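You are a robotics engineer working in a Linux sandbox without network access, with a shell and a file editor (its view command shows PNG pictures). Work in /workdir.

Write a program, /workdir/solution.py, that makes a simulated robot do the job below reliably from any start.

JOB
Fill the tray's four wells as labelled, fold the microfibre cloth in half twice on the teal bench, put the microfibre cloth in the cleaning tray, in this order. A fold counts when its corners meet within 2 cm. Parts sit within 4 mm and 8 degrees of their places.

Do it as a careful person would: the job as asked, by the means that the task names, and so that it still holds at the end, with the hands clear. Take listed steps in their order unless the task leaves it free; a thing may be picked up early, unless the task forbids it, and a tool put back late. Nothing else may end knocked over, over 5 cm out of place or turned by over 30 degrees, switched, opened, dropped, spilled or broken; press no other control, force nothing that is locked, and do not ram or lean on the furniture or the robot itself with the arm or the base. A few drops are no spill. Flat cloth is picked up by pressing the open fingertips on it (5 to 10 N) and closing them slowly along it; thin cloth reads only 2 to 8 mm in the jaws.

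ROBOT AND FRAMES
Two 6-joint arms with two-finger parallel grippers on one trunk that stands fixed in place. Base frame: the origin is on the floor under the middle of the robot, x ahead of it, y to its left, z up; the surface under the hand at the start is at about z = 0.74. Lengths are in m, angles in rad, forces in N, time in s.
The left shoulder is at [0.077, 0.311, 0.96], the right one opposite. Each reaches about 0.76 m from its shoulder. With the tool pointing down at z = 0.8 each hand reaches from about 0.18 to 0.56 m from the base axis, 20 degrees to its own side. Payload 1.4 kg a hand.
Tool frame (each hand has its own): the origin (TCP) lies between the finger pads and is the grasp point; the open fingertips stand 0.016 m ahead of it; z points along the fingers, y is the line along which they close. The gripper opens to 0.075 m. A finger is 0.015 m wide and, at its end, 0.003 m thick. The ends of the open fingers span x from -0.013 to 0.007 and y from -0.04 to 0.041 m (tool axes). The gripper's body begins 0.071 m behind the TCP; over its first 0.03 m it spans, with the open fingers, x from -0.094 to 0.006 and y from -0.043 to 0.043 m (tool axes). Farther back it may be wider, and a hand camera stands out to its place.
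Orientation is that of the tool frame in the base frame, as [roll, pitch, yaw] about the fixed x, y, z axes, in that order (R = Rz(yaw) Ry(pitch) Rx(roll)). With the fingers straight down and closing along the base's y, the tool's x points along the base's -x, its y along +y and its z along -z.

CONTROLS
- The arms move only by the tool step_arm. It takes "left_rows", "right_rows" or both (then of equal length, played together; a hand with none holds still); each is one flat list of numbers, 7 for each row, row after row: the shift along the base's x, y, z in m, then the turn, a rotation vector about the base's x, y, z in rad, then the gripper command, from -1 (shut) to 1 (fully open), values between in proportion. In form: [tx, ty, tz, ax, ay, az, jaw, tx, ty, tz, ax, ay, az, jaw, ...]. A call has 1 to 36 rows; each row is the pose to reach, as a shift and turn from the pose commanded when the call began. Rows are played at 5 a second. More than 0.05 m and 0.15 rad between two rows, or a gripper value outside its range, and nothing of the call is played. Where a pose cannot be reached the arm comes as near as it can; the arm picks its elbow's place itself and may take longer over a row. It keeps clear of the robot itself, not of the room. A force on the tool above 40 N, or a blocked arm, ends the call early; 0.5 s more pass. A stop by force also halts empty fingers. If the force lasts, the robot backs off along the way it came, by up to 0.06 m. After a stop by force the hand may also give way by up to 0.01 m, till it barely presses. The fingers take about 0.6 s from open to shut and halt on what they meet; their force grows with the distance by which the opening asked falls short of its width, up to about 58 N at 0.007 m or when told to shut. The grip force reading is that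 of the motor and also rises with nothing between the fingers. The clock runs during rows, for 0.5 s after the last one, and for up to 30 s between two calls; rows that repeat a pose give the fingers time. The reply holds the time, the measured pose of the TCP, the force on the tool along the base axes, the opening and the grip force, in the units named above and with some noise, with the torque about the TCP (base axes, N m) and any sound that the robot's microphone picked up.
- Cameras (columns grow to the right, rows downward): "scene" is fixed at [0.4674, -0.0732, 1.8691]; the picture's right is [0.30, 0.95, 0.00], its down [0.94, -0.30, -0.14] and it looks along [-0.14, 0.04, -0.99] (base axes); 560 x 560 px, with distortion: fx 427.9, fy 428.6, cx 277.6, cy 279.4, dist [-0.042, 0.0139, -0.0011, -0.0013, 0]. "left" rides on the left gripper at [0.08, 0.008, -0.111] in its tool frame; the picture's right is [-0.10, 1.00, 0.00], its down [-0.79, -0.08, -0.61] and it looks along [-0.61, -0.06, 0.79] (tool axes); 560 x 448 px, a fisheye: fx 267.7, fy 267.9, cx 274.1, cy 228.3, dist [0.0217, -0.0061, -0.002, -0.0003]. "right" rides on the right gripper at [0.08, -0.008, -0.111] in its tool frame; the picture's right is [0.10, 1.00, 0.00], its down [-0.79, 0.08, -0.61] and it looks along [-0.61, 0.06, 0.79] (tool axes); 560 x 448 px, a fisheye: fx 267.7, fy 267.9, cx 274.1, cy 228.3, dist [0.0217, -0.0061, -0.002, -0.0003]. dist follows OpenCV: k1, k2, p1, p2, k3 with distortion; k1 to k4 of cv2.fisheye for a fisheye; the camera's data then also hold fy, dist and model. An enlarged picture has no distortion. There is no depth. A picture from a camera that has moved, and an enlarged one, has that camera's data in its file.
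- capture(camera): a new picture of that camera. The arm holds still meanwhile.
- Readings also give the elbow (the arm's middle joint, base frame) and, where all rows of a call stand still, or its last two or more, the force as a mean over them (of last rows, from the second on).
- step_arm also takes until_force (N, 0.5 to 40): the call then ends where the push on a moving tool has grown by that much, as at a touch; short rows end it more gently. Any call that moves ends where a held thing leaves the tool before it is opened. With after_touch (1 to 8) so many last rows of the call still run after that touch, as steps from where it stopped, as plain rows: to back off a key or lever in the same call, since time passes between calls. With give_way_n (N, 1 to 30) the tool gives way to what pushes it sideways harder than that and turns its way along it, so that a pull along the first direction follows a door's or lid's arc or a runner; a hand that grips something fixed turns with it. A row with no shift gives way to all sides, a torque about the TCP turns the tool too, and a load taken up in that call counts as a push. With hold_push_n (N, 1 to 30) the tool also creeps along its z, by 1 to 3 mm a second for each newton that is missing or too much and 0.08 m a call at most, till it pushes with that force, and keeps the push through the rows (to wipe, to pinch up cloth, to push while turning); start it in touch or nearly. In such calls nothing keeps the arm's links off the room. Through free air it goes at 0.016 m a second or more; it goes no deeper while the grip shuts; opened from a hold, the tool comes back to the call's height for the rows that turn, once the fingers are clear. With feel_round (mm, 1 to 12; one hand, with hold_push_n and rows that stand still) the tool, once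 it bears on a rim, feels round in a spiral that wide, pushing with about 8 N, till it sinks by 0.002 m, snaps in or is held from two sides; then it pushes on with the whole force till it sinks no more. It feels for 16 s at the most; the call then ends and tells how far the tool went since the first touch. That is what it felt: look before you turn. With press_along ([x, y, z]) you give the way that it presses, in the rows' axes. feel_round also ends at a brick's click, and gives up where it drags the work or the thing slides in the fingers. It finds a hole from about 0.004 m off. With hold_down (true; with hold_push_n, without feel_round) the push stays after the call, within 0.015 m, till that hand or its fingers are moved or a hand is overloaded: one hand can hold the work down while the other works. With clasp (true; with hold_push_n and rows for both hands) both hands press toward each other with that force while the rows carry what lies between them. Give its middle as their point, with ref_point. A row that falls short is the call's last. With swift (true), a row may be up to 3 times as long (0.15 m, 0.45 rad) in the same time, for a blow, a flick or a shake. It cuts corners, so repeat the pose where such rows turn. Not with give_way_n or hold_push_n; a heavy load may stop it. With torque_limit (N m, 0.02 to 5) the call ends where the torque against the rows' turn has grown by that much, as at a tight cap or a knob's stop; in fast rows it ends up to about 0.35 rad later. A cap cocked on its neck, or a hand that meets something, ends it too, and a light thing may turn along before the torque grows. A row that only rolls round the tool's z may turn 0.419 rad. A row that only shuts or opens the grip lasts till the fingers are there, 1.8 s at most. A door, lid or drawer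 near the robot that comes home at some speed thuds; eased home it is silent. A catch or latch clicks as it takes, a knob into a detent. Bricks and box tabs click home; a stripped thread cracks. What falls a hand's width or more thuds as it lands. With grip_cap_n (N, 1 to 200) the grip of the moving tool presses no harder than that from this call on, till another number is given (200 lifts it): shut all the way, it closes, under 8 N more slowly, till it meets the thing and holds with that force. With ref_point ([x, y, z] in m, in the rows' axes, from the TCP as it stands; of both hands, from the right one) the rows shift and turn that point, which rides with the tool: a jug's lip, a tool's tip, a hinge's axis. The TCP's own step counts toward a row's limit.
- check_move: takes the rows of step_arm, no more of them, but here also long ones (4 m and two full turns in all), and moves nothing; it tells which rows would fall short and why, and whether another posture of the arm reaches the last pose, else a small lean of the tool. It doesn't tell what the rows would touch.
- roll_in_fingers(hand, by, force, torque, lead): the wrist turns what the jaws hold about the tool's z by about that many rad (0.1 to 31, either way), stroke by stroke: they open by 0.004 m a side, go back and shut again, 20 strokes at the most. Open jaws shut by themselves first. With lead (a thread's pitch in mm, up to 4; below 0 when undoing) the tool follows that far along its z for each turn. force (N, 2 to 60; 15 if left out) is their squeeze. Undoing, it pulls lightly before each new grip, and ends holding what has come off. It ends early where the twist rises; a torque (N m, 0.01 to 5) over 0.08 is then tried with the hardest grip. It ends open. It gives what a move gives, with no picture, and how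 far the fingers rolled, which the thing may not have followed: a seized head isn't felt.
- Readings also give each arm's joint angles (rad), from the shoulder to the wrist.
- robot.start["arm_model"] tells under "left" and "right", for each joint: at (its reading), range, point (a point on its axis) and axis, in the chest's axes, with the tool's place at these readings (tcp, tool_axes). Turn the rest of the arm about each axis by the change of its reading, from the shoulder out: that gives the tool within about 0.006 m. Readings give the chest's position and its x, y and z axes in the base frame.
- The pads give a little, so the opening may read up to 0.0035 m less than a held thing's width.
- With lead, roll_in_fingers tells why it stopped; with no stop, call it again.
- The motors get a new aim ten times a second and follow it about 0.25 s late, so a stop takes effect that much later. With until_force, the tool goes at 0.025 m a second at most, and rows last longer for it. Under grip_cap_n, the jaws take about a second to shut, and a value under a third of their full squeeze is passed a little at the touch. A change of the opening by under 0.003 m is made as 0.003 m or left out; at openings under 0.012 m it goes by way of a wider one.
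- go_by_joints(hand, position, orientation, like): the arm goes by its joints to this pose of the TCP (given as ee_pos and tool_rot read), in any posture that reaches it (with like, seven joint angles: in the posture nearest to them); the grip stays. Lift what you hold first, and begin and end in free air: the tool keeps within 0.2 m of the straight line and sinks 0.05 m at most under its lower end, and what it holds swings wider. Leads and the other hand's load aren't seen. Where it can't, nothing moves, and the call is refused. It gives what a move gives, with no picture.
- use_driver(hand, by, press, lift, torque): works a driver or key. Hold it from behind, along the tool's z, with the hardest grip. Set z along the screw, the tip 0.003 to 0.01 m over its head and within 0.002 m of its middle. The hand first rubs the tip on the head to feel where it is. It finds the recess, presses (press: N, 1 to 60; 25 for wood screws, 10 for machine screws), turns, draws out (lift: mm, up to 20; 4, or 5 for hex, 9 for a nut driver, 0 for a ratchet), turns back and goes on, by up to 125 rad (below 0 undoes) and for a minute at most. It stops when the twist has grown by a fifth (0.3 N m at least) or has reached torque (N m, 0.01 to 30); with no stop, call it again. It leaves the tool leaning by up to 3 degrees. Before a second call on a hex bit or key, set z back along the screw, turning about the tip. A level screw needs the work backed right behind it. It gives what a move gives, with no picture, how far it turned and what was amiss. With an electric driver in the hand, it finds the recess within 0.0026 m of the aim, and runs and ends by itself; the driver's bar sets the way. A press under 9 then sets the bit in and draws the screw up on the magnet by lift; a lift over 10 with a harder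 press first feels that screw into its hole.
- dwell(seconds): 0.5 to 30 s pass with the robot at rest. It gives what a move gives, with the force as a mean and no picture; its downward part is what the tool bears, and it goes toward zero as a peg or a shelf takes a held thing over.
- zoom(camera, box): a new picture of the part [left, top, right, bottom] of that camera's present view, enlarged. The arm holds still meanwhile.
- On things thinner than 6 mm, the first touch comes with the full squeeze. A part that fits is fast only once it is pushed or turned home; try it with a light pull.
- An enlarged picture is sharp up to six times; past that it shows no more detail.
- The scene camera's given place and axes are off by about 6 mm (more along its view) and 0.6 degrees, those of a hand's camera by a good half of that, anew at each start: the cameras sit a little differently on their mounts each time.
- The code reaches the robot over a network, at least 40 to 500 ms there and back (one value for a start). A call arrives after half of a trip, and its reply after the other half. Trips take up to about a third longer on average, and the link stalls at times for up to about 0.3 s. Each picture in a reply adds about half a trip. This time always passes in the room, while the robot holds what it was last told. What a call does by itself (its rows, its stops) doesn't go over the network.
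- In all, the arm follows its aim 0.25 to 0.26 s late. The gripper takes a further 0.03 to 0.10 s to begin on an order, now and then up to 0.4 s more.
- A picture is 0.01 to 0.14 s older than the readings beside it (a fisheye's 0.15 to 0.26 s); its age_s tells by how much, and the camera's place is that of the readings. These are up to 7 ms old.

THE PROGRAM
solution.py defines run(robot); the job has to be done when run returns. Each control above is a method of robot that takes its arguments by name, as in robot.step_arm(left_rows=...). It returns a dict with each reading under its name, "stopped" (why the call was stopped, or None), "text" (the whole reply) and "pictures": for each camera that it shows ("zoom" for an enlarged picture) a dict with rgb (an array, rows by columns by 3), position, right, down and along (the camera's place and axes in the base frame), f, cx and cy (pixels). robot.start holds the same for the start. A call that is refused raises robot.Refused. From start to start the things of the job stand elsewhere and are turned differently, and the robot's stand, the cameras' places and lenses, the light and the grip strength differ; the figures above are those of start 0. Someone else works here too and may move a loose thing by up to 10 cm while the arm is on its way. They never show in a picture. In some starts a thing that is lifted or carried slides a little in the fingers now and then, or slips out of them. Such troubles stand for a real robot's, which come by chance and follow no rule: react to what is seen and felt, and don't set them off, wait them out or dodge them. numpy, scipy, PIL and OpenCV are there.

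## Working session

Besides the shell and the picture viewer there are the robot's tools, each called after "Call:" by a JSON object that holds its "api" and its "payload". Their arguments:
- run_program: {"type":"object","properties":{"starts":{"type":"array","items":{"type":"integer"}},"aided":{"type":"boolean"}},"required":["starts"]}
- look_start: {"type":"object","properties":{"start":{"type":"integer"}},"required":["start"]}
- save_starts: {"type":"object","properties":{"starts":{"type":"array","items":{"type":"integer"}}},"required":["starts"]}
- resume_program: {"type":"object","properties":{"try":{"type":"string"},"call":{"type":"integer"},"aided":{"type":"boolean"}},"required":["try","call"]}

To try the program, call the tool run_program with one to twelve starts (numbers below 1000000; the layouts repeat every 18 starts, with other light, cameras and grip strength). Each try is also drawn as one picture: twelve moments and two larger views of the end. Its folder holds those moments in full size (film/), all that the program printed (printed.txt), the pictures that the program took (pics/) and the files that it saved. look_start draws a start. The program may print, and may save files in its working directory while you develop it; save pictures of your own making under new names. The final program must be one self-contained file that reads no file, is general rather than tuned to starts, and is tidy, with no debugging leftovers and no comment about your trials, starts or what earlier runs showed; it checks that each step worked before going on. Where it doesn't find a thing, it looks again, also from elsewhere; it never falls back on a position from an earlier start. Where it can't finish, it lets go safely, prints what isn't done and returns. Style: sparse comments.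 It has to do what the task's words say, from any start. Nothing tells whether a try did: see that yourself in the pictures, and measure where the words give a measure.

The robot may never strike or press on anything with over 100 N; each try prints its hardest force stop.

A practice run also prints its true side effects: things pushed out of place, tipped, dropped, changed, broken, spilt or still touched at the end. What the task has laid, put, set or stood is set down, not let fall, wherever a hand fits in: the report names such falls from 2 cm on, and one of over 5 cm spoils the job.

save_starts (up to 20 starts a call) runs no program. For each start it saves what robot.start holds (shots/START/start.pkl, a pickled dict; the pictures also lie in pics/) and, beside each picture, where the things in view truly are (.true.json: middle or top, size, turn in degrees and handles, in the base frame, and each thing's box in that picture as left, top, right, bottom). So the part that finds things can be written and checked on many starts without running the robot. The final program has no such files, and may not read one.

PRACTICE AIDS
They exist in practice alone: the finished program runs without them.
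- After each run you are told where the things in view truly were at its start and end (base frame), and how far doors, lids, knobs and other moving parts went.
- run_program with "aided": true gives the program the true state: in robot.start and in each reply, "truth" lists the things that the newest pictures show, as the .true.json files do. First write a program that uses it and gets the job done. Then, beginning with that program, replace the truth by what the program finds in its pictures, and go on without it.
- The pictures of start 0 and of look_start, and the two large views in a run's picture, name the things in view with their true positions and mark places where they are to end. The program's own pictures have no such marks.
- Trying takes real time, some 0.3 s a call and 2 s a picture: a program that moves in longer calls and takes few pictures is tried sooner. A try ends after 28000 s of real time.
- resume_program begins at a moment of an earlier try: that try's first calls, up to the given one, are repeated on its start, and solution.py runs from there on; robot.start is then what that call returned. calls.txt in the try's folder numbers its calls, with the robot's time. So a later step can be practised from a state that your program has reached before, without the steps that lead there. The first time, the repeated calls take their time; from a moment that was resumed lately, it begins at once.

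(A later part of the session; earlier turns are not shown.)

```bash
cd /workdir && cat src/55_wells.py
```

```text
# ---------------------------------------------------------------- filling the wells

DIP = 0.0016


def align(a, b):
    """The smallest rotation that takes direction a to b."""
    axis = np.cross(a, b)
    return rot(unit(axis) * np.arctan2(norm(axis), a @ b))


def backed(pose, height=0.895, least=0.03):
    """A pose drawn back along the fingers, and up, to a height."""
    p, R, jaw = pose
    way = unit(UP - 1.5 * R[:, 2])
    return p + way * max(height - p[2], least) / way[2], R, jaw


def reaches(arm, poses, spare=0.005):
    q = None
    for p, R, _ in poses:
        q = arm.joints(p + spare * unit(p - arm.shoulder), R, q)
        if q is None:
            return False
    return True


def withdraw(rig, arm):
    """Back a hand away along its fingers."""
    pose = arm.state()
    try:
        rig.play({arm: line(pose, backed(pose), 0.015)}, rest=0)
    except OutOfReach:
        rig.rise(arm)


def awkwardness(arm, pose):
    yaw, tilt = yaw_tilt(pose[1])
    return 0.3 * abs(wrap(yaw - bearing(pose[0] - arm.shoulder))) + abs(tilt - 0.2)


class Hold:
    """A thing in a hand, as it is or as it will be."""

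    def __init__(self, room, arm, thing, pose):
        self.room, self.rig, self.arm, self.thing = room, room.rig, arm, thing
        self.take_seat(*pose[:2])

    def take_seat(self, p, R):
        self.foot, self.axis = (self.thing.foot - p) @ R, self.thing.axis @ R

    def pose_for(self, foot, R):
        return foot - R @ self.foot, R, 0.0

    def upright(self, R):
        return align(R @ self.axis, UP) @ R

    def depth(self):
        """How deep the foot can go into a well with the fingertips clear of the rim."""
        return min(Tray.DEPTH, norm(self.foot) - TIP - 0.005)

    def near(self, foot, R):
        """The pose for the foot's place, leaning out as far as the reach needs."""
        out = unit(at(foot - self.arm.shoulder, 0))
        poses = [self.pose_for(foot, rot(lean * np.cross(out, UP)) @ R) for lean in np.arange(0, 0.16, 0.03)]
        return next((pose for pose in poses if reaches(self.arm, [pose])), poses[0])

    def clearance(self, poses):
        """How far the hand and the thing stay from all else on a way."""
        skin = self.foot + self.thing.shape.points[::2] @ align(UP, self.axis).T
        points = np.vstack([p + skin @ R.T for p, R, _ in poses])
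        return min(self.room.hand_clearance([(p, R, self.thing.girth) for p, R, _ in poses], self.thing),
                   self.room.clearance(points, self.thing) if points[:, 2].min() > BENCH - 0.003 else -1.0)

    def endings(self, R, foot, standing, into, spare):
        """Poses that put the thing down at a place, standing or lying across the robot; the best first."""
        if standing:
            ends = [self.pose_for(foot, rot(yaw * UP) @ self.upright(R)) for yaw in np.arange(24) * np.pi / 12]
        else:
            turns_ = [rot((yaw - bearing(R @ self.axis)) * UP) @ R for yaw in np.pi + np.arange(-3, 4) * np.pi / 12]
            ends = [self.pose_for(foot + self.thing.girth / 2 * UP - self.thing.hold * T @ self.axis, T) for T in turns_]
        rated = []
        for p, T, _ in ends:
            opened = p, T, self.thing.girth + 0.008
            if reaches(self.arm, [opened, backed(opened)], 0.005 + 3 * spare):
                room = self.room.hand_clearance([opened] + line(opened, backed(opened), 0.02), self.thing)
                if room > 0.001:
                    blind = into * abs(wrap(yaw_tilt(T)[0] - bearing(self.room.tray.R[:, 0])))
                    rated.append((awkwardness(self.arm, opened) + 0.4 * blind + 60 * max(0.015 - room, 0), (p, T, 0.0)))
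        return sorted(rated, key=lambda entry: entry[0])

    def way(self, start, foot, standing=True, into=False, spare=0.0):
        """The lowest clear way from a pose to just over a place, with its cost, or None."""
        for cost, end in self.endings(start[1], foot - into * self.depth() * UP, standing, into, spare)[:3]:
            over = end[0] + (0.025 + into * self.depth()) * UP
            lead_in = [-0.07 * self.room.tray.R[:, 0], -0.07 * self.room.tray.R[:, 0], np.zeros(3)] if into else [np.zeros(3)] * 3
            for height, lead in zip((0.048 if into else 0.042, 0.075, 0.125), lead_in):
                lifted = at(start[0], max(start[0][2], BENCH + height - (start[1] @ self.foot)[2]))
                high = at(over + lead, max(over[2], BENCH + height - (end[1] @ self.foot)[2]))
                if not reaches(self.arm, [(lifted, start[1], 0)]):
                    lifted = lifted - 0.025 * unit(at(lifted - self.arm.shoulder, 0))
                out = at(lifted - self.arm.shoulder, 0)
                keys = [(start[0], start[1], 0.0), (lifted, start[1], 0.0),
                        (lifted + unit(out) * np.clip(0.22 - norm(out), 0, 0.03), start[1], 0.0),
                        (high, *end[1:]), (over + lead, *end[1:]), (over, *end[1:])]
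                path = route([key for key, before in zip(keys, [None] + keys)
                              if before is None or norm(key[0] - before[0]) > 0.001 or key[1] is not before[1]], step=0.02)
                if (self.clearance(path) > 0.001 + spare / 2 and self.clearance(path[2:-3] or path) > 0.009 + spare
                        and reaches(self.arm, path[::2] + path[-1:], 0.002 + spare)):
                    return cost + 2 * height, path
        return None

    def holds(self):
        return 0.65 * self.thing.girth < self.arm.opening < self.thing.girth + 0.009

    def check(self, stop=None):
        if not self.holds():
            raise Trouble(f'the {self.thing.name} is not in the hand')
        if stop:
            raise Trouble(f'the hand was stopped: {stop}')

    def follow(self):
        p, R = self.arm.pose()
        self.thing.foot, self.thing.axis = p + R @ self.foot, R @ self.axis

    def inspect(self, also=np.zeros((0, 3)), slid=0.006, sunk=False):
        """See how the thing sits in the fingers; returns the picture."""
        self.check()
        self.follow()
        view = self.rig.look(self.arm, np.vstack([self.thing.bounds(0.012), also]))
        p, R = self.arm.pose()
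        across = np.cross(R[:, 1], self.thing.axis)
        priors = np.vstack([shifts(0.005, across, self.thing.axis), shifts(0.0007, R[:, 1]), turns(0.1, R[:, 1]),
                            turns(0.015, across)])
        flat = 1 - (self.arm.opening + 0.0022) / self.thing.girth
        squash = np.eye(3) - flat * (flat > 0.08) * (np.outer(R[:, 1], R[:, 1]) - 0.5 * np.outer(across, across))

        def fits(span, least):
            spans = np.vstack([shifts(span / 2, across), shifts(span, self.thing.axis), turns(15 * span, R[:, 1])])
            return self.thing.fit(view, spans, priors, p, sunk, squash, least)

        if not (fits(slid, (0.58, 0.15)) or fits(0.018, (0.58, 0.15))):
            self.thing.foot, self.thing.axis = self.slipped(view, sunk)
            say('slipped',np.round((self.thing.foot-p)@R*1e3)) #dev
            if not (fits(0.008, (0.42, 0.15)) or fits(0.008, (0.3, 0.66))):
                dump('inspect',view,self.thing,(p,R),self.arm.opening,sunk) #dev
                raise Trouble(f'the {self.thing.name} does not sit in the fingers')
        self.take_seat(p, R)
        return view

    def slipped(self, view, sunk):
        """The pose that the colours speak for, of all to which the thing can have slid or swung in the fingers."""
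        thing, masks, (p, R), found = self.thing, colours(view.rgb), self.arm.pose(), []
        masks['red'] = masks['orange'] = masks['red'] | masks['orange']
        shape, slides = thing.shape.above(Tray.DEPTH + 0.003) if sunk else thing.shape, np.linspace(-0.04, 0.02, 21)
        for swing in np.linspace(-0.45, 0.45, 7):
            axis = rot(swing * R[:, 1]) @ thing.axis
            feet = p + rot(swing * R[:, 1]) @ (thing.foot - p) + slides[:, None] * axis
            scores = shape.likeness(view, masks, feet, axis, blending=('green', 'black')) - 0.2 * abs(swing) - np.abs(slides)
            found.append((scores.max(), feet[scores.argmax()], axis))
        return max(found, key=lambda guess: guess[0])[1:]

    def carry(self, path):
        self.check(self.rig.play({self.arm: path}))
        self.follow()

    def release(self):
        arm = self.arm
        self.follow()
        self.rig.relax(arm)
        self.rig.grip({arm: arm.opening}, 1, 0, free=False)
        self.rig.grip({arm: self.thing.girth + 0.008}, 3, 2, free=False)
        withdraw(self.rig, arm)

    def set_down(self, foot, standing, look=True):
        arm = self.arm
        if look:
            self.inspect()
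        R = self.upright(arm.pose()[1]) if standing else arm.pose()[1]
        if not standing:
            foot = at(self.thing.foot, foot[2] + self.thing.girth / 2)
        goal = self.near(foot + 0.004 * UP, R)
        self.check(self.rig.move(arm, *goal, step=0.008))
        self.rig.settle({arm: goal}, 0.002, 2)
        self.press(at(arm.pose()[0] + R @ self.foot, foot[2] - 0.001), R, -1.5 * UP)
        self.release()

    def put_back(self, spot):
        """Set the thing down where it came from, or else on what lies under it."""
        self.follow()
        try:
            if self.room.tray.distance(self.thing.foot) < 0.012:
                self.carry(line(self.arm.state(), self.near(at(self.thing.foot, BENCH + 0.045), self.arm.pose()[1]), 0.006))
            for standing in (True, False):
                way = self.way(self.arm.state(), spot, standing)
                if way:
                    self.carry(way[1])
                    return self.set_down(spot, standing, look=False)
            self.set_down(at(self.thing.foot, BENCH + Tray.FLOOR), self.thing.axis[2] > 0.7, look=False)
        except Trouble:
            self.release()

    def sight_well(self, span):
        """The well's mouth, seen in one picture with the thing in the fingers."""
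        tray = copy.copy(self.room.tray)
        view = self.inspect(tray.place(Tray.WELLS[[0, -1]] + [[0, -0.02, 0], [0, 0.03, 0]]), span)
        if not any(tray.fit(view, self.room.placed(), wide, 0.004) for wide in (span, 0.015)):
            raise Trouble('the tray is no longer where it was')
        self.room.set_tray(Tray(tray.p, bearing(tray.R[:, 0])))
        return tray.place(Tray.WELLS[self.thing.well])

    def leaning(self):
        """The hand's orientation with the thing leaning back, so that one side of its foot dips; and its heading."""
        R = self.upright(self.arm.pose()[1])
        ahead = heading(yaw_tilt(R)[0])
        return rot(2 * DIP / self.thing.girth * np.cross(ahead, UP)) @ R, ahead

    def hover(self, mouth, within):
        R, ahead = self.leaning()
        goal = self.near(mouth + 0.005 * ahead + (DIP + 0.003) * UP, R)
        if norm(goal[0] - self.arm.pose()[0]) > 0.004:
            self.check(self.rig.move(self.arm, *goal, step=0.006))
        self.rig.settle({self.arm: goal}, within, 3)

    def press(self, foot, R, force):
        """Bring the foot toward a place, where it is to bear on what it meets with a force."""
        arm = self.arm
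        aims = arm.aims(line(arm.state(), self.near(foot, R), 0.003, 0.03, 5))
        lead = arm.strain(force, self.foot)
        rows = [(aim + lead * min(1, (k + 1) / 3), jaw) for k, (aim, jaw) in enumerate(aims + aims[-1:] * 2)]
        self.check(self.rig.send({arm: rows}, free=False))
        self.follow()

    def slip_in(self, mouth):
        """Dip the foot's edge into the well, draw it to the wall and stand the thing up; tells whether it sank."""
        R, ahead = self.leaning()
        self.press(mouth + 0.0045 * ahead, R, -0.8 * UP)
        say('     ',np.round((self.thing.foot-mouth)*1e3,1),'tilt',np.round(np.degrees(self.thing.axis[:2]),1),np.round(self.arm.edge(),1)) #dev
        if (self.thing.foot - mouth) @ ahead < -0.0015:
            return False
        for pull in (0.5, 1.2, 2.0):
            self.press(mouth - 0.001 * ahead - 0.002 * UP, R, -pull * ahead - (1 + pull) * UP)
            say('     ',np.round((self.thing.foot-mouth)*1e3,1),'tilt',np.round(np.degrees(self.thing.axis[:2]),1),np.round(self.arm.edge(),1)) #dev
            if (self.thing.foot - mouth) @ ahead < -0.009:
                return False
            if self.thing.foot[2] < mouth[2] - 0.0015:
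                break
        self.press(at(mouth, min(self.thing.foot[2], mouth[2]) - 0.006), self.upright(R), -0.5 * ahead - 3 * UP)
        return self.thing.foot[2] < mouth[2] - 0.004 and norm((self.thing.foot - mouth)[:2]) < 0.011

    def sink(self, mouth):
        """Push the thing to the well's floor; tells whether it is seen to stand there."""
        goal = mouth - self.depth() * UP
        for push in (2, 5):
            self.press(goal, self.upright(self.arm.pose()[1]), -push * UP)
            if self.thing.foot[2] < goal[2] + 0.003:
                break
        say('bottom',np.round((self.thing.foot-mouth)*1e3,1),'tilt',np.round(np.degrees(self.thing.axis[:2]),1),self.arm.force) #dev
        self.inspect(sunk=True)
        say('  seen',np.round((self.thing.foot-mouth)*1e3,1),'tilt',np.round(np.degrees(self.thing.axis[:2]),1),np.round(self.thing.quality,2),truth(self.rig,self.thing)) #dev
        return self.thing.foot[2] < mouth[2] - 0.011 and self.thing.axis[2] > 0.985

    def insert(self):
        rig, arm, thing = self.rig, self.arm, self.thing
        rig.look(arm)
        mouth = self.sight_well(0.008)
        for _ in range(6):
            self.hover(mouth, 0.002)
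            mouth = self.sight_well(0.004)
            self.hover(mouth, 0.001)
            self.follow(); say('settled',np.round((self.thing.foot-mouth)*1e3,1),'tilt',np.round(np.degrees(self.thing.axis[:2]),1),'q',np.round(self.thing.quality,2),'seat',np.round(self.foot*1e3,1)) #dev
            if self.slip_in(mouth) and self.sink(mouth):
                break
            self.check(rig.move(arm, *self.near(at(thing.foot, mouth[2] + 0.014), arm.pose()[1]), step=0.006))
            mouth = self.sight_well(0.006)
        else:
            raise Trouble(f'the {thing.name} does not go into its well')
        self.release()
        thing.foot, thing.axis = mouth - Tray.DEPTH * UP, UP
        spans = np.vstack([shifts(0.004, X, Y), shifts(0.024, UP)])
        view = rig.look(arm, thing.bounds(0.02))
        if thing.fit(view, spans, np.vstack([shifts(0.002, X, Y), shifts(0.01, UP)]), sunk=True):
            thing.stowed = thing.quality[0] > 0.5 and norm(thing.foot - mouth + Tray.DEPTH * UP) < 0.008
        say('stowed',thing.stowed,np.round((thing.foot - mouth + Tray.DEPTH * UP)*1e3,1),np.round(thing.quality,2),truth(rig,thing)) #dev


def grasps(room, arm, thing):
    """Poses that take a thing, each with its cost; the best first."""
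    jaw, spot = 2 * thing.shape.widest + 0.018, thing.foot + thing.hold * thing.axis
    if thing.axis[2] > 0.9:
        yaws, tilts = bearing(spot - arm.shoulder) + np.arange(-7, 8) * np.pi / 12, np.arange(-0.25, 1.0, 0.15)
    else:
        yaws, tilts = bearing(thing.axis) + np.array([0, np.pi]), (-0.6, -0.3, 0.0, 0.3, 0.6, 0.82)
    rated = []
    for R in (tool(yaw, tilt) for yaw in yaws for tilt in tilts):
        p = spot + 0.003 * R[:, 0]
        if thing.axis[2] < 0.9:
            p = spot - toe(R) - (thing.girth / 2 - 0.002) * UP * min(1, 0.012 / (thing.girth / 2 - 0.002))
        pose, top = (p, R, jaw), (thing.foot + thing.shape.height * thing.axis - p) @ R
        palm = 1.0 if top[0] > 0.012 else top[2] + 0.0605
        if palm > 0 and norm((p - arm.shoulder)[:2]) < 0.5 + 0.27 * abs(yaw_tilt(R)[1]):
            path = [pose] + line(pose, backed(pose), 0.02)
            gap = min(room.hand_clearance(path, thing), room.hand_clearance(path) + 0.012)
            if gap > 0.004:
                rated.append((awkwardness(arm, pose) + 60 * (max(0.018 - gap, 0) + max(0.004 - palm, 0)), pose))
    for cost, pose in sorted(rated, key=lambda entry: entry[0]):
        if reaches(arm, [pose, backed(pose)]):
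            yield cost, pose


def plan_move(room, arm, thing, foot, standing=True, into=False, limit=np.inf):
    """A grasp from which the arm can bring the thing to a place, or None."""
    plans = []
    for tried, (cost, pose) in enumerate(grasps(room, arm, thing)):
        if cost > limit or tried > (6 if plans else 24):
            break
        way = Hold(room, arm, thing, pose).way(pose, foot, standing, into, 0.005)
        if way and cost + way[0] < limit:
            plans.append((cost + way[0], pose, way[1]))
    for _, pose, path in sorted(plans, key=lambda plan: plan[0])[:4]:
        near = [(p - 0.012 * unit(p * [1, 1, 0]), R, jaw) for p, R, jaw in (backed(pose), pose)]
        if reaches(arm, near, 0) and room.rig.allows(arm, near + path[1::len(path) // 20 + 1]):
            return pose
    return None


def pick_up(room, arm, thing, pose):
    """Take a thing, with close looks on the way whether it is still where it was."""
    rig = room.rig

    def aim_again(span):
        middle, axis = thing.middle(), thing.axis
        view = rig.look(arm, thing.bounds(span + 0.005))
        if not thing.fit_at_rest(view, span):
            dump('rest',view,thing,span); say(thing.quality,truth(rig,thing)) #dev
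            raise Trouble(f'the {thing.name} is no longer where it was')
        turn = align(axis, thing.axis)
        return thing.middle() + turn @ (pose[0] - middle), turn @ pose[1], pose[2]

    def go(goal, step):
        if rig.move(arm, *goal, step=step):
            raise Trouble(f'the hand was stopped on its way to the {thing.name}')

    rig.rise(arm, height=0.89)
    rig.swing({arm: backed(pose)})
    rig.look(arm)
    pose = aim_again(0.009)
    go(backed(pose, thing.bounds()[:, 2].max() - thing.shape.widest + 0.025), 0.02)
    pose = aim_again(0.005)
    rig.settle({arm: backed(pose, arm.pose()[0][2] - 0.001, 0)}, 0.002, 2)
    go(pose, 0.012)
    rig.settle({arm: pose}, 0.001, 3)
    stop = rig.grip({arm: 0.0}, 3, 5, free=False, grip_cap_n=thing.squeeze)
    return Hold(room, arm, thing, arm.pose()), stop


def bring(room, arm, thing, pose, foot, standing=True, into=False):
    hold, origin = None, at(thing.middle(), BENCH)
    try:
        hold, stop = pick_up(room, arm, thing, pose)
        origin = at(thing.middle(), thing.foot[2] if thing.axis[2] > 0.9 else BENCH)
        say('picked',thing.name,arm.name,'open %.1f'%(arm.opening*1e3),'grip',arm.grip,'seat',np.round(hold.foot*1e3,1),np.round(np.degrees(hold.axis),1)) #dev
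        hold.check(stop)
        way = hold.way(arm.state(), foot, standing, into)
        if way is None:
            raise Trouble(f'there is no free way for the {thing.name}')
        hold.carry(way[1])
        if into:
            checkpoint(hold,room.rig,'w%d'%thing.well) #dev
            hold.insert()
        else:
            hold.set_down(foot, standing)
        say('seat',np.round(hold.foot*1e3,1),np.round(np.degrees(hold.axis),1)) #dev
    except Trouble:
        if hold and hold.holds():
            hold.put_back(origin)
        else:
            room.rig.grip({arm: pose[2]}, free=False)
            withdraw(room.rig, arm)
        raise


def advance(room, thing):
    """Bring a thing into its well, or else to where the right hand can take it there."""
    left, right = room.rig.arms
    well = room.tray.place(Tray.WELLS[thing.well])
    pose = plan_move(room, right, thing, well, into=True, limit=1.7 + 0.5 * thing.moves)
    if pose:
        return bring(room, right, thing, pose, well, into=True)
    spots = room.free_spots(thing)
    for standing in (True, False)[:1 + (thing.axis[2] < 0.9)]:
        for spot in spots:
            for arm in sorted(room.rig.arms, key=lambda arm: norm(thing.foot - arm.shoulder)):
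                pose = plan_move(room, arm, thing, spot, standing)
                if pose:
                    thing.moves += 1
                    return bring(room, arm, thing, pose, spot, standing)
    raise OutOfReach(f'no hand can take the {thing.name}')


def fill_wells(room):
    rig = room.rig
    for _ in range(30):
        waiting = [thing for thing in room.things if not thing.stowed and thing.setbacks < 6]
        if not waiting:
            break
        rig.park(*rig.arms)
        room.find(waiting)
        thing = min(waiting, key=lambda thing: thing.setbacks // 2)
        say('==',thing.name,None if thing.foot is None else np.round(thing.middle()*1e3).astype(int),np.round(thing.axis,2),truth(rig,thing),'t',rig.robot.t); checkpoint(room,rig,'s%d'%_) #dev
        try:
            if thing.foot is None:
                raise Trouble(f'the {thing.name} is not to be seen')
            if not thing.stowed:
                advance(room, thing)
        except Trouble as trouble:
            print(f'Trying again: {trouble}.')
            say('TROUBLE',trouble) #dev
            thing.setbacks += 1
            room.find_tray()
    missing = [thing.name for thing in room.things if not thing.stowed]
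    if missing:
        raise Trouble('not in its well: ' + ', '.join(missing))
```

```bash
cd /workdir && sed -n 335,368p src/70_fold.py; cat src/80_run.py src/60_sheet.py ed.py
```

```text
        say('arch sep %d crest %.1f apex %d high %d clear %d'%(self.span*1e3,self.crest*1e3,run[heights.argmax()]*1e3,self.height*1e3,self.headroom*1e3)) #dev

    def is_even(self, leeway):
        """Only a low arch at the middle has both layers' middles over one another."""
        return abs(self.crest - 0.002) < 0.007 + leeway and self.span > SIDE - 0.044 - 3 * leeway


class SecondGrip(Grip):
    """The right hand's pinch on the folded edge and the left hand's clamp on the open one.

    The pinch has drawn a loop into the jaws, so the clamp leads it by that much, at the station's last angle from above.
    """

    LOOP = 0.033

    def __init__(self, rig, ahead, span):
        self.rig, self.arms, self.span = rig, rig.arms, span
        self.turns = [rot(-ahead * UP) @ arm.pose()[1] for arm in rig.arms]
        self.station = np.r_[fingertips(rig.right) + (span / 2 - 0.012) * left_of(ahead), ahead, 0.0, 0.0]

    def poses(self, station):
        middle, (ahead, lean, swing) = station[:3], station[3:]
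        left, right = (rot(ahead * UP) @ rot([0, -share * lean, 0]) @ R for share, R in zip((0.3, 1), self.turns))
        half = self.span / 2 * left_of(ahead)
        lead = self.LOOP * (np.cos(swing) * UP - np.sin(swing) * heading(ahead))
        tips = rot(ahead * UP) @ rot([0, -lean, 0]) @ toe(self.turns[1])
        return {self.rig.left: blade(middle + half + lead, left, 0.0), self.rig.right: (middle - half - tips, right, 0.0)}

    def let_go(self, jaw):
        left, right = self.arms
        (p, R), (q, Q) = left.pose(), right.pose()
        tip, out, back = p + R @ [0.008, 0, 0.017], left_of(self.station[3] - 0.1), -heading(self.station[3])
        q = q + jaw / 2 * abs(Q[2, 1]) * UP
        follow(self.rig, {left: line(left.state(), blade(tip, R, 0.016), rows=4),


# ---------------------------------------------------------------- the job

def check_wells(room):
    room.find_tray()
    missing = [thing.name for thing in room.things if not room.in_well(thing)]
    if missing:
        raise Trouble('not seen in its well: ' + ', '.join(missing))


def run(robot):
    robot = Spy(robot) #dev
    steps = [(fill_wells, 'filling the wells'), (fold_once, 'the first fold'), (fold_again, 'the second fold'),
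             (stow_cloth, 'putting the cloth in the tray'), (check_wells, 'the last check of the wells')]
    rig = Rig(robot)
    try:
        rig.calibrate()
        room = Room(rig)
        room.find_tray()
        while steps:
            steps[0][0](room)
            say('DONE',steps[0][1],'t',robot.t,'call',robot.n); checkpoint(room,rig,steps[0][0].__name__) #dev
            del steps[0]
        print('The job is done.')
    except Exception as trouble:
        say(traceback.format_exc()[-700:]) #dev
        print(f'Stopped: {trouble}. Not done: {", ".join(name for _, name in steps)}.')
        with contextlib.suppress(Trouble):
            let_down(rig)
    with contextlib.suppress(Trouble):
        rig.park(*rig.arms)
# ---------------------------------------------------------------- seeing the cloth

def yellow(rgb):
    r, g, b = channels(rgb)
    return (b < 0.7 * g) & (g > 0.66 * r) & (g < 1.04 * r) & (r > 35)


def outlines(view, z):
    """The outlines of the cloth's visible parts on the bench, counter-clockwise, the largest first."""
    labels, count = ndimage.label(ndimage.binary_opening(yellow(view.rgb)))
    sizes, rings = np.bincount(labels.ravel())[1:], []
    for label in np.argsort(-sizes):
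        if sizes[label] < 150:
            break
        mask = ndimage.binary_fill_holes(labels == label + 1).astype(np.float32)
        fine = cv2.resize(cv2.GaussianBlur(mask, (0, 0), 0.6), None, fx=2, fy=2) > 0.4
        contour = max(cv2.findContours(fine.astype(np.uint8), cv2.RETR_EXTERNAL, cv2.CHAIN_APPROX_NONE)[0], key=len)
        ring = view.ground(contour[:, 0] / 2 - 0.25, z)
        rings.append(ring if cv2.contourArea(ring[:, :2].astype(np.float32), True) > 0 else ring[::-1])
    return rings


def sharp_corner(points, outward):
    """The outline's corner that sticks out farthest in a direction."""
    i = np.argmax(points @ outward)
    ring = np.roll(points, -i, 0)
    lines = []
    for side in (ring[:len(ring) // 2], ring[:len(ring) // 2:-1]):
        reach = np.maximum.accumulate(norm(side - ring[0]))
        near = side[(reach > 0.003) & (reach < 0.016), :2]
        if len(near) < 5:
            return ring[0]
        lines.append((near.mean(0), np.linalg.svd(near - near.mean(0), full_matrices=False)[2][0]))
    (a, u), (b, v) = lines
    M = np.array([u, -v]).T
    if abs(np.linalg.det(M)) < 0.5:
        return ring[0]
    corner = at(a + u * np.linalg.solve(M, b - a)[0], ring[0, 2])
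    return corner if norm(corner - ring[0]) < 0.005 else ring[0]


def quad(points, ahead=0.0):
    """Corners near left, near right, far right and far left, as seen along the heading ahead."""
    turn = np.radians(cv2.minAreaRect(points[:, :2].astype(np.float32) * 1000)[2])
    turn = ahead + wrap(4 * (turn - ahead)) / 4
    return np.array([sharp_corner(points, heading(turn + k * np.pi / 4)) for k in (3, 5, 7, 1)])


class Sheet:
    """The cloth as it lies, seen from above with the arms out of the way."""

    def __init__(self, rig, ahead=0.0, z=BENCH + 0.001):
        self.rig = rig
        for elsewhere in (False, True, False):
            rig.park(*rig.arms, elsewhere=elsewhere)
            rings = outlines(rig.overhead(), z)
            if rings:
                self.frame = np.vstack([rings[0] + 0.03 * way for way in circle(4)])
                rings = outlines(rig.overhead(self.frame), z)
                if rings:
                    break
        else:
            raise Trouble('the cloth is not to be seen')
        self.points = rings[0]
        self.area = cv2.contourArea(self.points[:, :2].astype(np.float32) * 1000) / 1e6
        self.corners = near_left, near_right, far_right, far_left = quad(self.points, ahead)
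        self.centre = self.corners.mean(0)
        self.across = unit(far_left - far_right + near_left - near_right)
        self.along = np.cross(self.across, UP)
        self.depth = (far_left + far_right - near_left - near_right) @ self.along / 2
        self.width = (far_left + near_left - far_right - near_right) @ self.across / 2

    def folds(self):
        """How many times the cloth is folded, going by its size."""
        short, long = sorted([self.depth, self.width])
        return 0 if short > 0.19 else 1 if long > 0.2 or self.area > 0.03 else 2

    def check_unmoved(self):
        view = self.rig.overhead(self.frame)
        inward = unit(self.centre - self.points)
        inner, outer = (view.project(self.points + way * 0.008 * inward) for way in (1, -1))
        bench, cloth = (mask(view.rgb).astype(np.float32) for mask in (teal, yellow))
        wrong = sample(bench, inner).sum() + sample(cloth, outer).sum()
        if wrong > 0.1 * (sample(cloth, inner).sum() + sample(bench, outer).sum()):
            raise Trouble('the cloth is no longer where it was')


def edit(path,*pairs):
    t=open(path).read()
    for a,b in pairs:
        assert a in t,(path,a)
        t=t.replace(a,b,1)
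    open(path,'w').write(t)
def cut(path,a,b,new=''):
    s=open(path).read(); i=s.index(a); j=s.index(b,i) if b else len(s)
    open(path,'w').write(s[:i]+new+s[j:])
```

```bash
cd /workdir && cat src/30_arm.py
```

```text
# ---------------------------------------------------------------- arms

# An arm's errors: joint offsets, sag under load and backlash, the camera's seat, and the
# tool's shift in the middle of its work space, where the readings are nearly right.
ERROR_MEAN = np.r_[0, -0.005, 0, 0, 0, 0, 0, 0.0007, 0, 0.0073, 0.007, 0,
                   -0.003, -0.0017, -0.0004, -0.0008, -0.003, -0.0018, np.zeros(9)]
ERROR_SPREAD = np.r_[0.008, 0.01, 0.01, 0.065, 0.05, 0.06, 1e-5, 0.0005, 0.0007, 0.003, 0.005, 0.003,
                     np.full(6, 0.001), np.full(3, 0.0006), np.full(3, 0.005), np.full(3, 0.0012)]
SCENE_SPREAD = np.array([0.006, 0.006, 0.012, 0.01, 0.01, 0.01])
WOBBLE = np.diag(np.repeat([0.0006, 0.0025], 3) ** 2)
FRICTION = np.array([0.008, 0.024, 0.021, 0.021, 0.019, 0.015])
JERK = np.array([0.001, 0.0015, 0.004, 0.001, 0.001, 0.001])
STIFFNESS = np.array([80.0, 80.0, 80.0, 10.0, 10.0, 10.0])
FINGER_APEX = np.array([0.0058, 0.0395, 0.0160])


class Arm:
    def __init__(self, name, start):
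        self.name, self.side = name, 1 if name == 'left' else -1
        self.chain = Chain(start['arm_model'][name], np.array(start['chest position']))
        self.shoulder = self.chain.points[0]
        self.read(start)
        middle = self.chain.solve(np.array([0.4, 0.3 * self.side, 0.85]), DOWN, self.q)[0]
        self.middle = middle, np.array([np.ones(6), self.chain.load(middle), np.zeros(6)])
        self.fixes = []
        self.adopt(ERROR_MEAN)
        self.aim, self.jaw = self.q.copy(), self.opening
        self.friction, self.droop = FRICTION, np.zeros(6)
        self.plain = View(start['pictures'][name])
        p, R = self.chain.pose(self.q)
        self.mount = R.T @ (self.plain.p - p), R.T @ self.plain.R

    def read(self, reply):
        p = np.array(reply[self.name + '_ee_pos'])
        R = Rotation.from_euler('xyz', reply[self.name + '_tool_rot']).as_matrix()
        q = np.array(reply[self.name + '_joint angles'])[JOINTS]
        exact, miss = self.chain.solve(p, R, q)
        self.q = exact if miss < 1e-3 and np.abs(exact - q).max() < 0.01 else q
        self.opening = reply[self.name + '_opening']
        self.grip = reply[self.name + '_grasp_force']
        self.force = np.array(reply[self.name + '_ft_force'])

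    def adopt(self, errors):
        self.errors, self.shift = errors, np.zeros(3)
        p, _, self.middle_gradient = self.model(*self.middle)
        self.shift = self.chain.pose(self.middle[0])[0] - p + errors[24:]

    def edge(self):
        """Where each joint stands in its friction's dead band, from -1 to 1."""
        return np.clip((self.aim - self.q - self.droop) / self.friction, -1, 1)

    def lag(self):
        """How far the tool trails its aim, beyond what friction and droop explain."""
        return norm(self.chain.pose(self.aim - self.droop - self.edge() * self.friction)[0] - self.chain.pose(self.q)[0])

    def terms(self):
        return np.array([np.ones(6), self.chain.load(self.q), self.edge()])

    def model(self, q, terms):
        """The tool's true pose at these readings, and its gradient by the joints' errors."""
        p, R, points, axes = self.chain.frames(q + (terms * self.errors[:18].reshape(3, 6)).sum(0))
        J = np.vstack([np.cross(axes, p - points).T, axes.T])
        return p + self.shift, R, np.hstack([J * term for term in terms])

    def pose(self):
        return self.model(self.q, self.terms())[:2]

    def state(self):
        return (*self.pose(), self.jaw)

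    def camera(self, p, R):
        return p + R @ (self.mount[0] + self.errors[18:21]), R @ rot(self.errors[21:24]) @ self.mount[1]

    def view_from(self, p, R):
        self.plain.p, self.plain.R = self.camera(p, R)
        return self.plain

    def joints(self, p, R, near=None):
        """Readings at which the tool truly has this pose, or None."""
        if near is None:
            swing = self.side * -bearing(p - self.shoulder)
            roll = wrap(yaw_tilt(R)[0] - bearing(p - self.shoulder))
            near = np.array([swing, 0.8, 1.2, 1.0, 1.57, self.side * roll])
        q, miss = self.chain.solve(p - self.shift, R, near + self.errors[:6])
        q = q - self.errors[:6] - self.errors[6:12] * self.chain.load(q)
        room = np.minimum(q - self.chain.limits[:, 0], self.chain.limits[:, 1] - q)
        return q if miss < 5e-4 and room.min() > 0.02 and q[2] > 0.38 else None

    def misfit(self, fix):
        """How far a camera fix lies from the error model, and the model's gradient."""
        p, R, J = self.model(fix['q'], fix['terms'])
        J[:3] -= self.middle_gradient[:3]
        cp, cR = self.camera(p, R)
        turn = fix['pose'][1] @ cR.T
        miss = np.r_[fix['pose'][0] + turn @ (p - cp) - p, rotvec(turn)]
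        seat = np.block([[R, skew(cp - p) @ R], [np.zeros((3, 3)), R]])
        return miss, np.hstack([J, seat, np.eye(6)[:, :3]])

    def strain(self, force, spot=np.zeros(3)):
        """The lead of the joints that makes a spot of the tool push with this force."""
        p, R, points, axes = self.chain.frames(self.q)
        return np.cross(axes, p + R @ spot - points) @ force / STIFFNESS

    def aims(self, path):
        """Joint aims for a path: each joint is led by its friction."""
        q, led, way, out = self.q, self.q, self.edge(), []
        for p, R, jaw in path:
            target = self.joints(p, R, q)
            if target is None:
                raise OutOfReach(f'the {self.name} hand cannot reach {np.round(p, 2)}')
            moves = np.abs(target - led) > 0.0015
            way, led = np.where(moves, np.sign(target - led), way), np.where(moves, target, led)
            aim = target + self.droop + way * (self.friction - self.errors[12:18])
            out.append((np.clip(aim, self.chain.limits[:, 0] + 0.002, self.chain.limits[:, 1] - 0.002), jaw))
            q = target
        return out

    def nudge(self, p, R):
        """The aim for a small correction, by the joints that make it most surely."""
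        now, turned, J = self.model(self.q, self.terms())
        weights = np.array([1.0, 1.0, 0.5, 0.05, 0.05, 0.05])
        miss, J = np.r_[p - now, rotvec(R @ turned.T)] * weights, J[:, :6] * weights[:, None]
        edge, options = self.edge(), []
        for chosen in np.ndindex(2, 2, 2, 2, 2, 2):
            moving, step = np.array(chosen, bool), np.zeros(6)
            A = J[:, moving]
            step[moving] = np.linalg.solve(A.T @ A + 1e-4 * np.eye(A.shape[1]), A.T @ miss)
            doubt = moving * norm(J.T) * (JERK + 0.03 * self.friction * (1 - edge * np.sign(step)))
            options.append((norm(np.r_[miss - J @ step, doubt]), step))
        step = min(options, key=lambda option: option[0])[1]
        slack = np.sign(step) - edge * (step != 0)
        return self.aim + step + slack * (0.95 * self.friction - self.errors[12:18])


def finger_shift(view, mount):
    """Shift and roll of the camera's seat that put the open fingertips where they are seen."""
    p, R = mount
    centre = FINGER_APEX * [1, 0, 1]
    across = np.array([0.0, 1.0, 0.0])
    sight = unit((centre - p) * [1, 0, 1])
    back = np.cross(across, sight)
    back *= -np.sign(back[2])
    view.p, view.R = p, R
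    span, found = np.arange(-0.012, 0.012, 0.0001), []
    grey = cv2.GaussianBlur(view.rgb.astype(np.float32).mean(2), (0, 0), 0.6)
    for side in (-1, 1):
        grid = centre + (side * FINGER_APEX[1] + span)[None, :, None] * across + span[:, None, None] * back
        patch = sample(grey, view.project(grid))
        dark, light = np.percentile(patch[-30:], 10), np.median(patch[:120])
        labels = ndimage.label(patch < (dark + light) / 2)[0]
        finger = labels == np.bincount(labels[-1], minlength=2)[1:].argmax() + 1
        rows = np.nonzero(finger.sum(1) >= 10)[0]
        if light < 1.5 * dark + 8 or len(rows) < 50 or rows[0] < 30:
            return None
        y, x = np.nonzero(finger[rows[0]:rows[0] + 30])
        if not 700 < len(x) < 1500:
            return None
        found.append([side * FINGER_APEX[1] + span[0] + 0.0001 * x.mean(), span[0] + 0.0001 * (rows[0] + y.mean())])
    (y0, h0), (y1, h1) = found
    scale = 2 * FINGER_APEX[1] / (y1 - y0)
    seen = centre + (y0 + y1) / 2 * across + ((h0 + h1) / 2 - 0.0017) * back
    roll = rot(np.cross(unit((y1 - y0) * across + (h1 - h0) * back), across))
    return np.r_[centre - scale * roll @ (seen - p) - p, rotvec(roll)]


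class Rig:
    """The robot, moved and read in true poses."""

    def __init__(self, robot):
        self.robot = robot
        self.left, self.right = self.arms = [Arm(name, robot.start) for name in ('left', 'right')]
        self.scene = View(robot.start['pictures']['scene'])
        self.map = SpeckMap(self.scene)
        self.calibrated = False

    @staticmethod
    def _steps(aims):
        """Rows of joint aims, split until each is short enough for the robot."""
        def split(a, b):
            for arm in aims:
                (p0, R0), (p1, R1) = arm.chain.pose(a[arm][0]), arm.chain.pose(b[arm][0])
                if norm(p1 - p0) > 0.047 or norm(rotvec(R1 @ R0.T)) > 0.143:
                    middle = {arm: ((a[arm][0] + b[arm][0]) / 2, b[arm][1]) for arm in aims}
                    return split(a, middle) + split(middle, b)
            return [b]

        steps = [{arm: (arm.aim, arm.jaw) for arm in aims}]
        for i in range(max(len(a) for a in aims.values())):
            steps += split(steps[-1], {arm: a[min(i, len(a) - 1)] for arm, a in aims.items()})
        return steps[1:]

    @staticmethod
    def _rows(steps):
        rows = {}
        for arm in steps[0]:
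            p0, R0 = arm.chain.pose(arm.aim)
            turn, values = np.zeros(3), []
            for aim, jaw in (step[arm] for step in steps):
                p, R = arm.chain.pose(aim)
                short = rotvec(R @ R0.T)
                turn = min(short, short - 2 * np.pi * unit(short), key=lambda way: norm(way - turn))
                values += [*(p - p0), *turn, np.clip(2 * jaw / OPEN - 1, -1, 1)]
            rows[arm.name + '_rows'] = [float(v) for v in values]
        return rows

    def send(self, aims, free=True, **options):
        """Play joint aims; returns why the robot stopped, if it did."""
        steps = self._steps(aims)
        for chunk in np.array_split(np.array(steps), -(-len(steps) // 36)):
            try:
                reply = self.robot.step_arm(**self._rows(chunk), **options)
            except self.robot.Refused as refusal:
                raise Trouble(f'a move was refused ({refusal})')
            stop = reply['stopped']
            short = dict(re.findall(r'(left|right) hand out of reach[^:]*: rows? (\d+)', reply['text']))
            for arm in self.arms:
                before = arm.q
                arm.read(reply)
                if arm in aims and short and not stop:
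                    arm.aim, arm.jaw = chunk[min(map(int, short.values())) - 1][arm]
                    if arm.name in short:
                        arm.aim = arm.q + arm.droop + np.clip(arm.aim - arm.q - arm.droop, -arm.friction, arm.friction)
                elif arm in aims:
                    self._track(arm, before, [step[arm] for step in chunk], stop, free and not options)
                elif stop and 'measured one' in stop and f'{arm.name} hand' in stop:
                    arm.aim = arm.q.copy()
            if stop or short:
                return stop or 'out of reach'
        held_back = [arm for arm in aims if free and arm.lag() > 0.035]
        if held_back:
            self.relax(*held_back)
            return 'it met something'
        return None

    @staticmethod
    def _track(arm, before, steps, stop, free):
        """Keep account of the commanded joints and of how far the arm droops below them."""
        start, (arm.aim, arm.jaw) = arm.aim, steps[-1]
        if stop and "row's line" in stop:
            here = arm.chain.pose(arm.q)[0]
            ends = [start] + [step[0] for step in steps]
            dense = [a + (b - a) * s for a, b in zip(ends, ends[1:]) for s in np.linspace(0, 1, 10)]
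            arm.aim = min(dense, key=lambda q: norm(arm.chain.pose(q)[0] - here))
        elif stop:
            arm.aim = arm.q.copy()
        elif free and arm.lag() < 0.035:
            lag = arm.aim - arm.q - arm.droop
            last_step = steps[-1][0] - ([start] + [s[0] for s in steps if np.any(s[0] != steps[-1][0])])[-1]
            led = (np.abs(arm.q - before) > 0.003) & (lag * last_step > 0) & (np.abs(lag) > 0.4 * arm.friction)
            change = np.where(led | (np.abs(lag) > arm.friction), 0.7 * (lag - np.sign(lag) * arm.friction), 0)
            arm.droop = np.clip(arm.droop + np.clip(change, -0.015, 0.015), -0.05, 0.05)
        if stop:
            arm.jaw = arm.opening if steps[-1][1] > arm.opening else max(steps[-1][1], 0.0)

    def allows(self, arm, path):
        """Whether the robot finds a swing to a path's start, and the path, within reach and clear of its body."""
        q, steps = None, []
        for p, R, jaw in path:
            q = arm.joints(p, R, q)
            if q is None:
                return False
            steps += [{arm: (aim, jaw)} for aim in ([q] if steps else np.linspace(arm.aim, q, 8)[1:])]
        try:
            return 'fall short' not in self.robot.check_move(**self._rows(steps))['text']
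        except self.robot.Refused:
            return True

    def play(self, paths, rest=1, **options):
        aims = {}
        for arm, path in paths.items():
            before = path[-2] if len(path) > 1 else arm.state()
            ease = [line(before, path[-1], 1, 1, 10)[i] for i in (5, 8, 9)]
            far = norm(path[-1][0] - before[0]) > 0.008 or norm(rotvec(path[-1][1] @ before[1].T)) > 0.03
            aims[arm] = arm.aims(path[:-1] + ease if far else path)
        count = max(len(a) for a in aims.values()) + rest
        return self.send({arm: a + a[-1:] * (count - len(a)) for arm, a in aims.items()}, **options)

    def move(self, arm, p=None, R=None, jaw=None, step=0.025, **options):
        now = arm.state()
        goal = [a if b is None else b for a, b in zip(now, (p, R, jaw))]
        return self.play({arm: line(now, goal, step)}, **options)

    def settle(self, goals, within=0.0007, tries=5):
        """Nudge hands onto their poses."""
        for _ in range(tries):
            off = {arm: goal for arm, goal in goals.items() if norm((arm.pose()[0] - goal[0]) * [1, 1, 0.4]) > within
                   or norm(rotvec(goal[1] @ arm.pose()[1].T)) > 0.02 + 5 * within}
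            if not off or self.send({arm: [(arm.nudge(*goal[:2]), arm.jaw)] * 2 for arm, goal in off.items()}):
                return

    def relax(self, *arms):
        """Stop pushing."""
        self.send({arm: [(arm.aim + (arm.q + arm.droop - arm.aim) * s, arm.jaw) for s in (0.5, 1, 1)] for arm in arms},
                  free=False)

    def feel_friction(self):
        """Rock all joints to find how far each lags its aim."""
        lags = []
        for way in (1, -1):
            self.send({arm: [(arm.aim + way * (2 * arm.friction + 0.04 * s), arm.jaw) for s in (0, 0.5, 0.8, 0.95, 1, 1)]
                       for arm in self.arms}, free=False)
            lags.append([arm.aim - arm.q for arm in self.arms])
        for arm, ahead, back in zip(self.arms, *lags):
            arm.friction, arm.droop = np.clip((ahead - back) / 2, 0.5 * FRICTION, 2 * FRICTION), (ahead + back) / 2

    def swing(self, goals):
        """Go by the joints through free air."""
        aims = {}
        for arm, (p, R, jaw) in goals.items():
            q = arm.joints(p, R)
            if q is None:
                raise OutOfReach(f'the {arm.name} hand cannot reach {np.round(p, 2)}')
            q = q + arm.droop + np.sign(q - arm.q) * arm.friction
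            n = max(2, int(np.abs(q - arm.aim).max() / 0.085) + 2)
            shares = np.sin(np.linspace(0, np.pi / 2, n + 1)[1:]) * 0.5 + np.arange(1, n + 1) / n * 0.5
            aims[arm] = [(arm.aim + (q - arm.aim) * s, jaw) for s in (*shares, 1, 1)]
        return self.send(aims)

    def grip(self, jaws, rows=3, rest=2, **options):
        return self.send({arm: [(arm.aim, arm.jaw + (jaw - arm.jaw) * min(1, k / rows)) for k in range(1, rows + rest + 1)]
                          for arm, jaw in jaws.items()}, **options)

    def overhead(self, points=None):
        """The scene camera's picture, or the part of it round some points."""
        if points is None:
            view = View(self.robot.capture(camera='scene')['pictures']['scene'])
        else:
            view = View(self.robot.zoom(camera='scene', box=self.scene.box(points))['pictures']['zoom'])
        view.p, view.R = self.map.p, self.map.R
        return view

    def look(self, arm, points=None, learn=True):
        """A hand camera's picture, whole (which can also refine the arm's model) or round some points."""
        if points is None:
            view = View(self.robot.capture(camera=arm.name)['pictures'][arm.name])
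        else:
            box = arm.view_from(*arm.pose()).box(points)
            view = View(self.robot.zoom(camera=arm.name, box=box)['pictures']['zoom'])
        view.p, view.R = arm.camera(*arm.pose())
        if points is None and learn:
            spread = (0.004, 0.015) if len(arm.fixes) > 2 else (0.006, 0.06)
            found = self.map.locate(view, arm.pose()[0], *spread)
            if found:
                arm.fixes.append(dict(q=arm.q, terms=arm.terms(), pose=found[0], C=found[1], follows=found[2],
                                      pivot=arm.pose()[0]))
                del arm.fixes[14:-30]
                self.fit([arm])
                view.p, view.R = arm.camera(*arm.pose())
        view.hand = (*arm.pose(), arm.opening)
        return view

    def fit(self, arms):
        """Fit the arms' errors to their fixes; until calibrated, the scene camera's pose too."""
        size = len(ERROR_MEAN)
        spread = np.r_[np.tile(ERROR_SPREAD, len(arms)), SCENE_SPREAD * (1e-4 if self.calibrated else 1)]
        scene = np.zeros(6)
        for _ in range(2 if self.calibrated else 4):
            H = np.diag(spread ** -2.0)
            g = -H @ np.concatenate([arm.errors - ERROR_MEAN for arm in arms] + [scene])
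            for i, arm in enumerate(arms):
                for fix in arm.fixes:
                    miss, J = arm.misfit(fix)
                    miss = miss + fix['follows'] @ scene
                    A = np.zeros((6, len(spread)))
                    A[:, i * size:(i + 1) * size], A[:, -6:] = J, -fix['follows']
                    W = np.linalg.inv(fix['C'] + WOBBLE)
                    if self.calibrated:
                        W /= max(1.0, miss @ W @ miss / 15)
                    H, g = H + A.T @ W @ A, g + A.T @ W @ miss
            step = np.linalg.solve(H, g)
            for i, arm in enumerate(arms):
                arm.adopt(arm.errors + step[i * size:(i + 1) * size])
            scene = scene + step[-6:]
        return scene

    def park(self, *arms, elsewhere=False):
        """Take arms out of the scene camera's way."""
        x, y, z, yaw = (0.02, 0.58, 1.05, 1.7) if elsewhere else (0.13, 0.57, 1.0, 1.2)
        goals = {arm: (np.array([x, y * arm.side, z]), tool(yaw * arm.side, 0.3), arm.jaw) for arm in arms}
        goals = {arm: goal for arm, goal in goals.items() if norm(arm.pose()[0] - goal[0]) > 0.06}
        if goals:
            self.rise(*goals)
            for _ in range(3):
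                stop = self.swing(goals)
                if not stop:
                    break
                for arm in goals:
                    arm.aim = arm.q.copy()
                    arm.droop *= stop != 'it met something'
                self.send({arm: [(arm.aim - [0.3, 0, 0, 0, 0, 0] * np.array(s), arm.jaw) for s in (0.3, 0.6, 1)] for arm in goals})

    def rise(self, *arms, height=0.93):
        """Lift hands straight up, drawing in and leaning out as far as the reach needs."""
        paths = {}
        for arm in arms:
            path = [arm.state()]
            while path[-1][0][2] < height - 0.005:
                p, R, jaw = path[-1]
                out = unit(at(p - arm.shoulder, 0))
                ways = [(p + 0.02 * UP - pull * out, rot(lean * np.cross(out, UP)) @ R, jaw)
                        for pull, lean in ((0, 0), (0, 0.04), (0.01, 0.06), (0.025, 0.08), (-0.01, -0.06))]
                way = next((w for w in ways if arm.joints(w[0], w[1]) is not None), None)
                if way is None:
                    break
                path.append(way)
            if len(path) > 1:
                paths[arm] = path[1:]
        if paths:
            self.play(paths, rest=0)

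    def survey(self):
        """Add the bench's specks within reach to the map."""
        self.scene = whole = self.overhead()
        bench = teal(whole.rgb)
        half = 0.21 * whole.f[0] / (whole.p[2] - BENCH)
        pixels = np.argwhere(bench)[::37, ::-1]
        places = whole.ground(pixels)
        pixels = pixels[(places[:, 0] < 0.9) & (np.abs(places[:, 1]) < 0.58)]
        total = len(pixels)
        while len(pixels) > 0.04 * total:
            centres = np.clip(pixels[::7], half, np.array(bench.shape[::-1]) - 1 - half)
            covered = np.abs(pixels[None] - centres[:, None]).max(2) < half - 2
            best = covered.sum(1).argmax()
            if not covered[best].any():
                break
            box = [int(v) for v in np.r_[centres[best] - half, centres[best] + half]]
            self.map.add(View(self.robot.zoom(camera='scene', box=box)['pictures']['zoom']))
            pixels = pixels[~covered[best]]

    def calibrate(self):
        """Find the arms' joint errors, the cameras' seats and the scene camera's true pose."""
        self.park(*self.arms)
        self.survey()
        seats = {arm: [] for arm in self.arms}
        stations = [(0.40, 0.33, 0.93, -0.5, 0.25), (0.55, 0.27, 0.92, 0.1, 0.55), (0.47, 0.15, 0.91, 0.5, 0.35),
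                    (0.44, 0.17, 0.90, -0.9, 0.15), (0.34, 0.19, 0.91, 0.0, 0.05), (0.50, 0.20, 0.90, -0.2, 0.35),
                    (0.48, 0.28, 0.91, -0.7, 0.35), (0.38, 0.22, 0.92, 0.3, 0.2)]
        for n, (x, y, z, yaw, tilt) in enumerate(stations):
            if n >= 5 and all(len(arm.fixes) >= 4 and len(seats[arm]) >= 2 for arm in self.arms):
                break
            self.swing({arm: (np.array([x, y * arm.side, z]), tool(yaw * arm.side, tilt), OPEN) for arm in self.arms})
            if n == 0:
                self.feel_friction()
            for arm in self.arms:
                self.look(arm)
                if len(seats[arm]) < 3:
                    p, R = arm.pose()
                    seat = finger_shift(self.look(arm, p + np.array([[0, 0.052, TIP], [0, -0.052, TIP]]) @ R.T), arm.mount)
                    if seat is not None:
                        seats[arm].append(seat)
        for arm in self.arms:
            if len(arm.fixes) < 3:
                raise Trouble(f'the {arm.name} camera does not find the bench')
            if seats[arm]:
                seat = np.median(seats[arm], axis=0)
                arm.mount = arm.mount[0] + seat[:3], rot(seat[3:]) @ arm.mount[1]
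        scene = self.fit(self.arms)
        self.map.place(*moved(self.map.p, self.map.R, scene, self.map.p))
        self.scene.p, self.scene.R = self.map.p, self.map.R
        for arm in self.arms:
            for fix in arm.fixes:
                fix['pose'] = moved(*fix['pose'], fix['follows'] @ scene, fix['pivot'])
        self.calibrated = True
```

```bash
cd /workdir && grep -n "VARIANT" src/*.py; sed -n 308,336p src/70_fold.py
```

```text
src/70_fold.py:7:VARIANT = dict(top=0.007)
src/70_fold.py:334:        self.spot = at(edge[np.abs(run + 0.003).argmin()], BENCH + np.clip(self.headroom - 0.011, 0.005, VARIANT['top']))
    raise OutOfReach('the left hand cannot reach the open edge')


def edge_in_space(rig, edge):
    """Where the left camera sees the cloth begin, along the scene camera's lines of sight to the edge."""
    middle = edge[len(edge) // 2]
    view = rig.look(rig.left, edge[norm(edge - middle) < 0.075] + 0.012 * UP)
    _, g, b = cv2.GaussianBlur(view.rgb.astype(np.float32), (0, 0), 1.2).transpose(2, 0, 1)
    mask = (b + 2 < 0.75 * g) & (g > 0.13 * np.percentile(g, 75))
    heights = np.arange(-0.006, 0.07, 0.0005)
    sight = rig.scene.p - edge
    lines = edge[:, None] + (sight / sight[:, 2:])[:, None] * heights[:, None]
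    seen = ndimage.binary_opening(sample(mask.astype(np.float32), view.project(lines)) > 0.5, np.ones((1, 2)))
    first = np.where(view.inside(view.project(edge), 3) & seen.any(1), seen.argmax(1), 12)
    return ndimage.gaussian_filter1d(lines[np.arange(len(edge)), ndimage.median_filter(first, 5)], 2, axis=0, mode='nearest')


class Arch:
    """The raised open edge: its crest's distance from its middle, and the place where the clamp goes under it."""

    def __init__(self, edge):
        way, heights = unit(edge[-1] - edge[0]), edge[:, 2] - BENCH
        run = (edge - (edge[0] + edge[-1]) / 2) @ way
        self.ahead, self.span = bearing(way), norm(edge[-1] - edge[0])
        self.crest = np.average(run, weights=np.maximum(heights - heights.max() / 2, 1e-9))
        self.height, self.headroom = heights.max(), heights[np.abs(run - 0.005) < 0.011].min()
        self.spot = at(edge[np.abs(run + 0.003).argmin()], BENCH + np.clip(self.headroom - 0.011, 0.005, VARIANT['top']))
        say('arch sep %d crest %.1f apex %d high %d clear %d'%(self.span*1e3,self.crest*1e3,run[heights.argmax()]*1e3,self.height*1e3,self.headroom*1e3)) #dev
```

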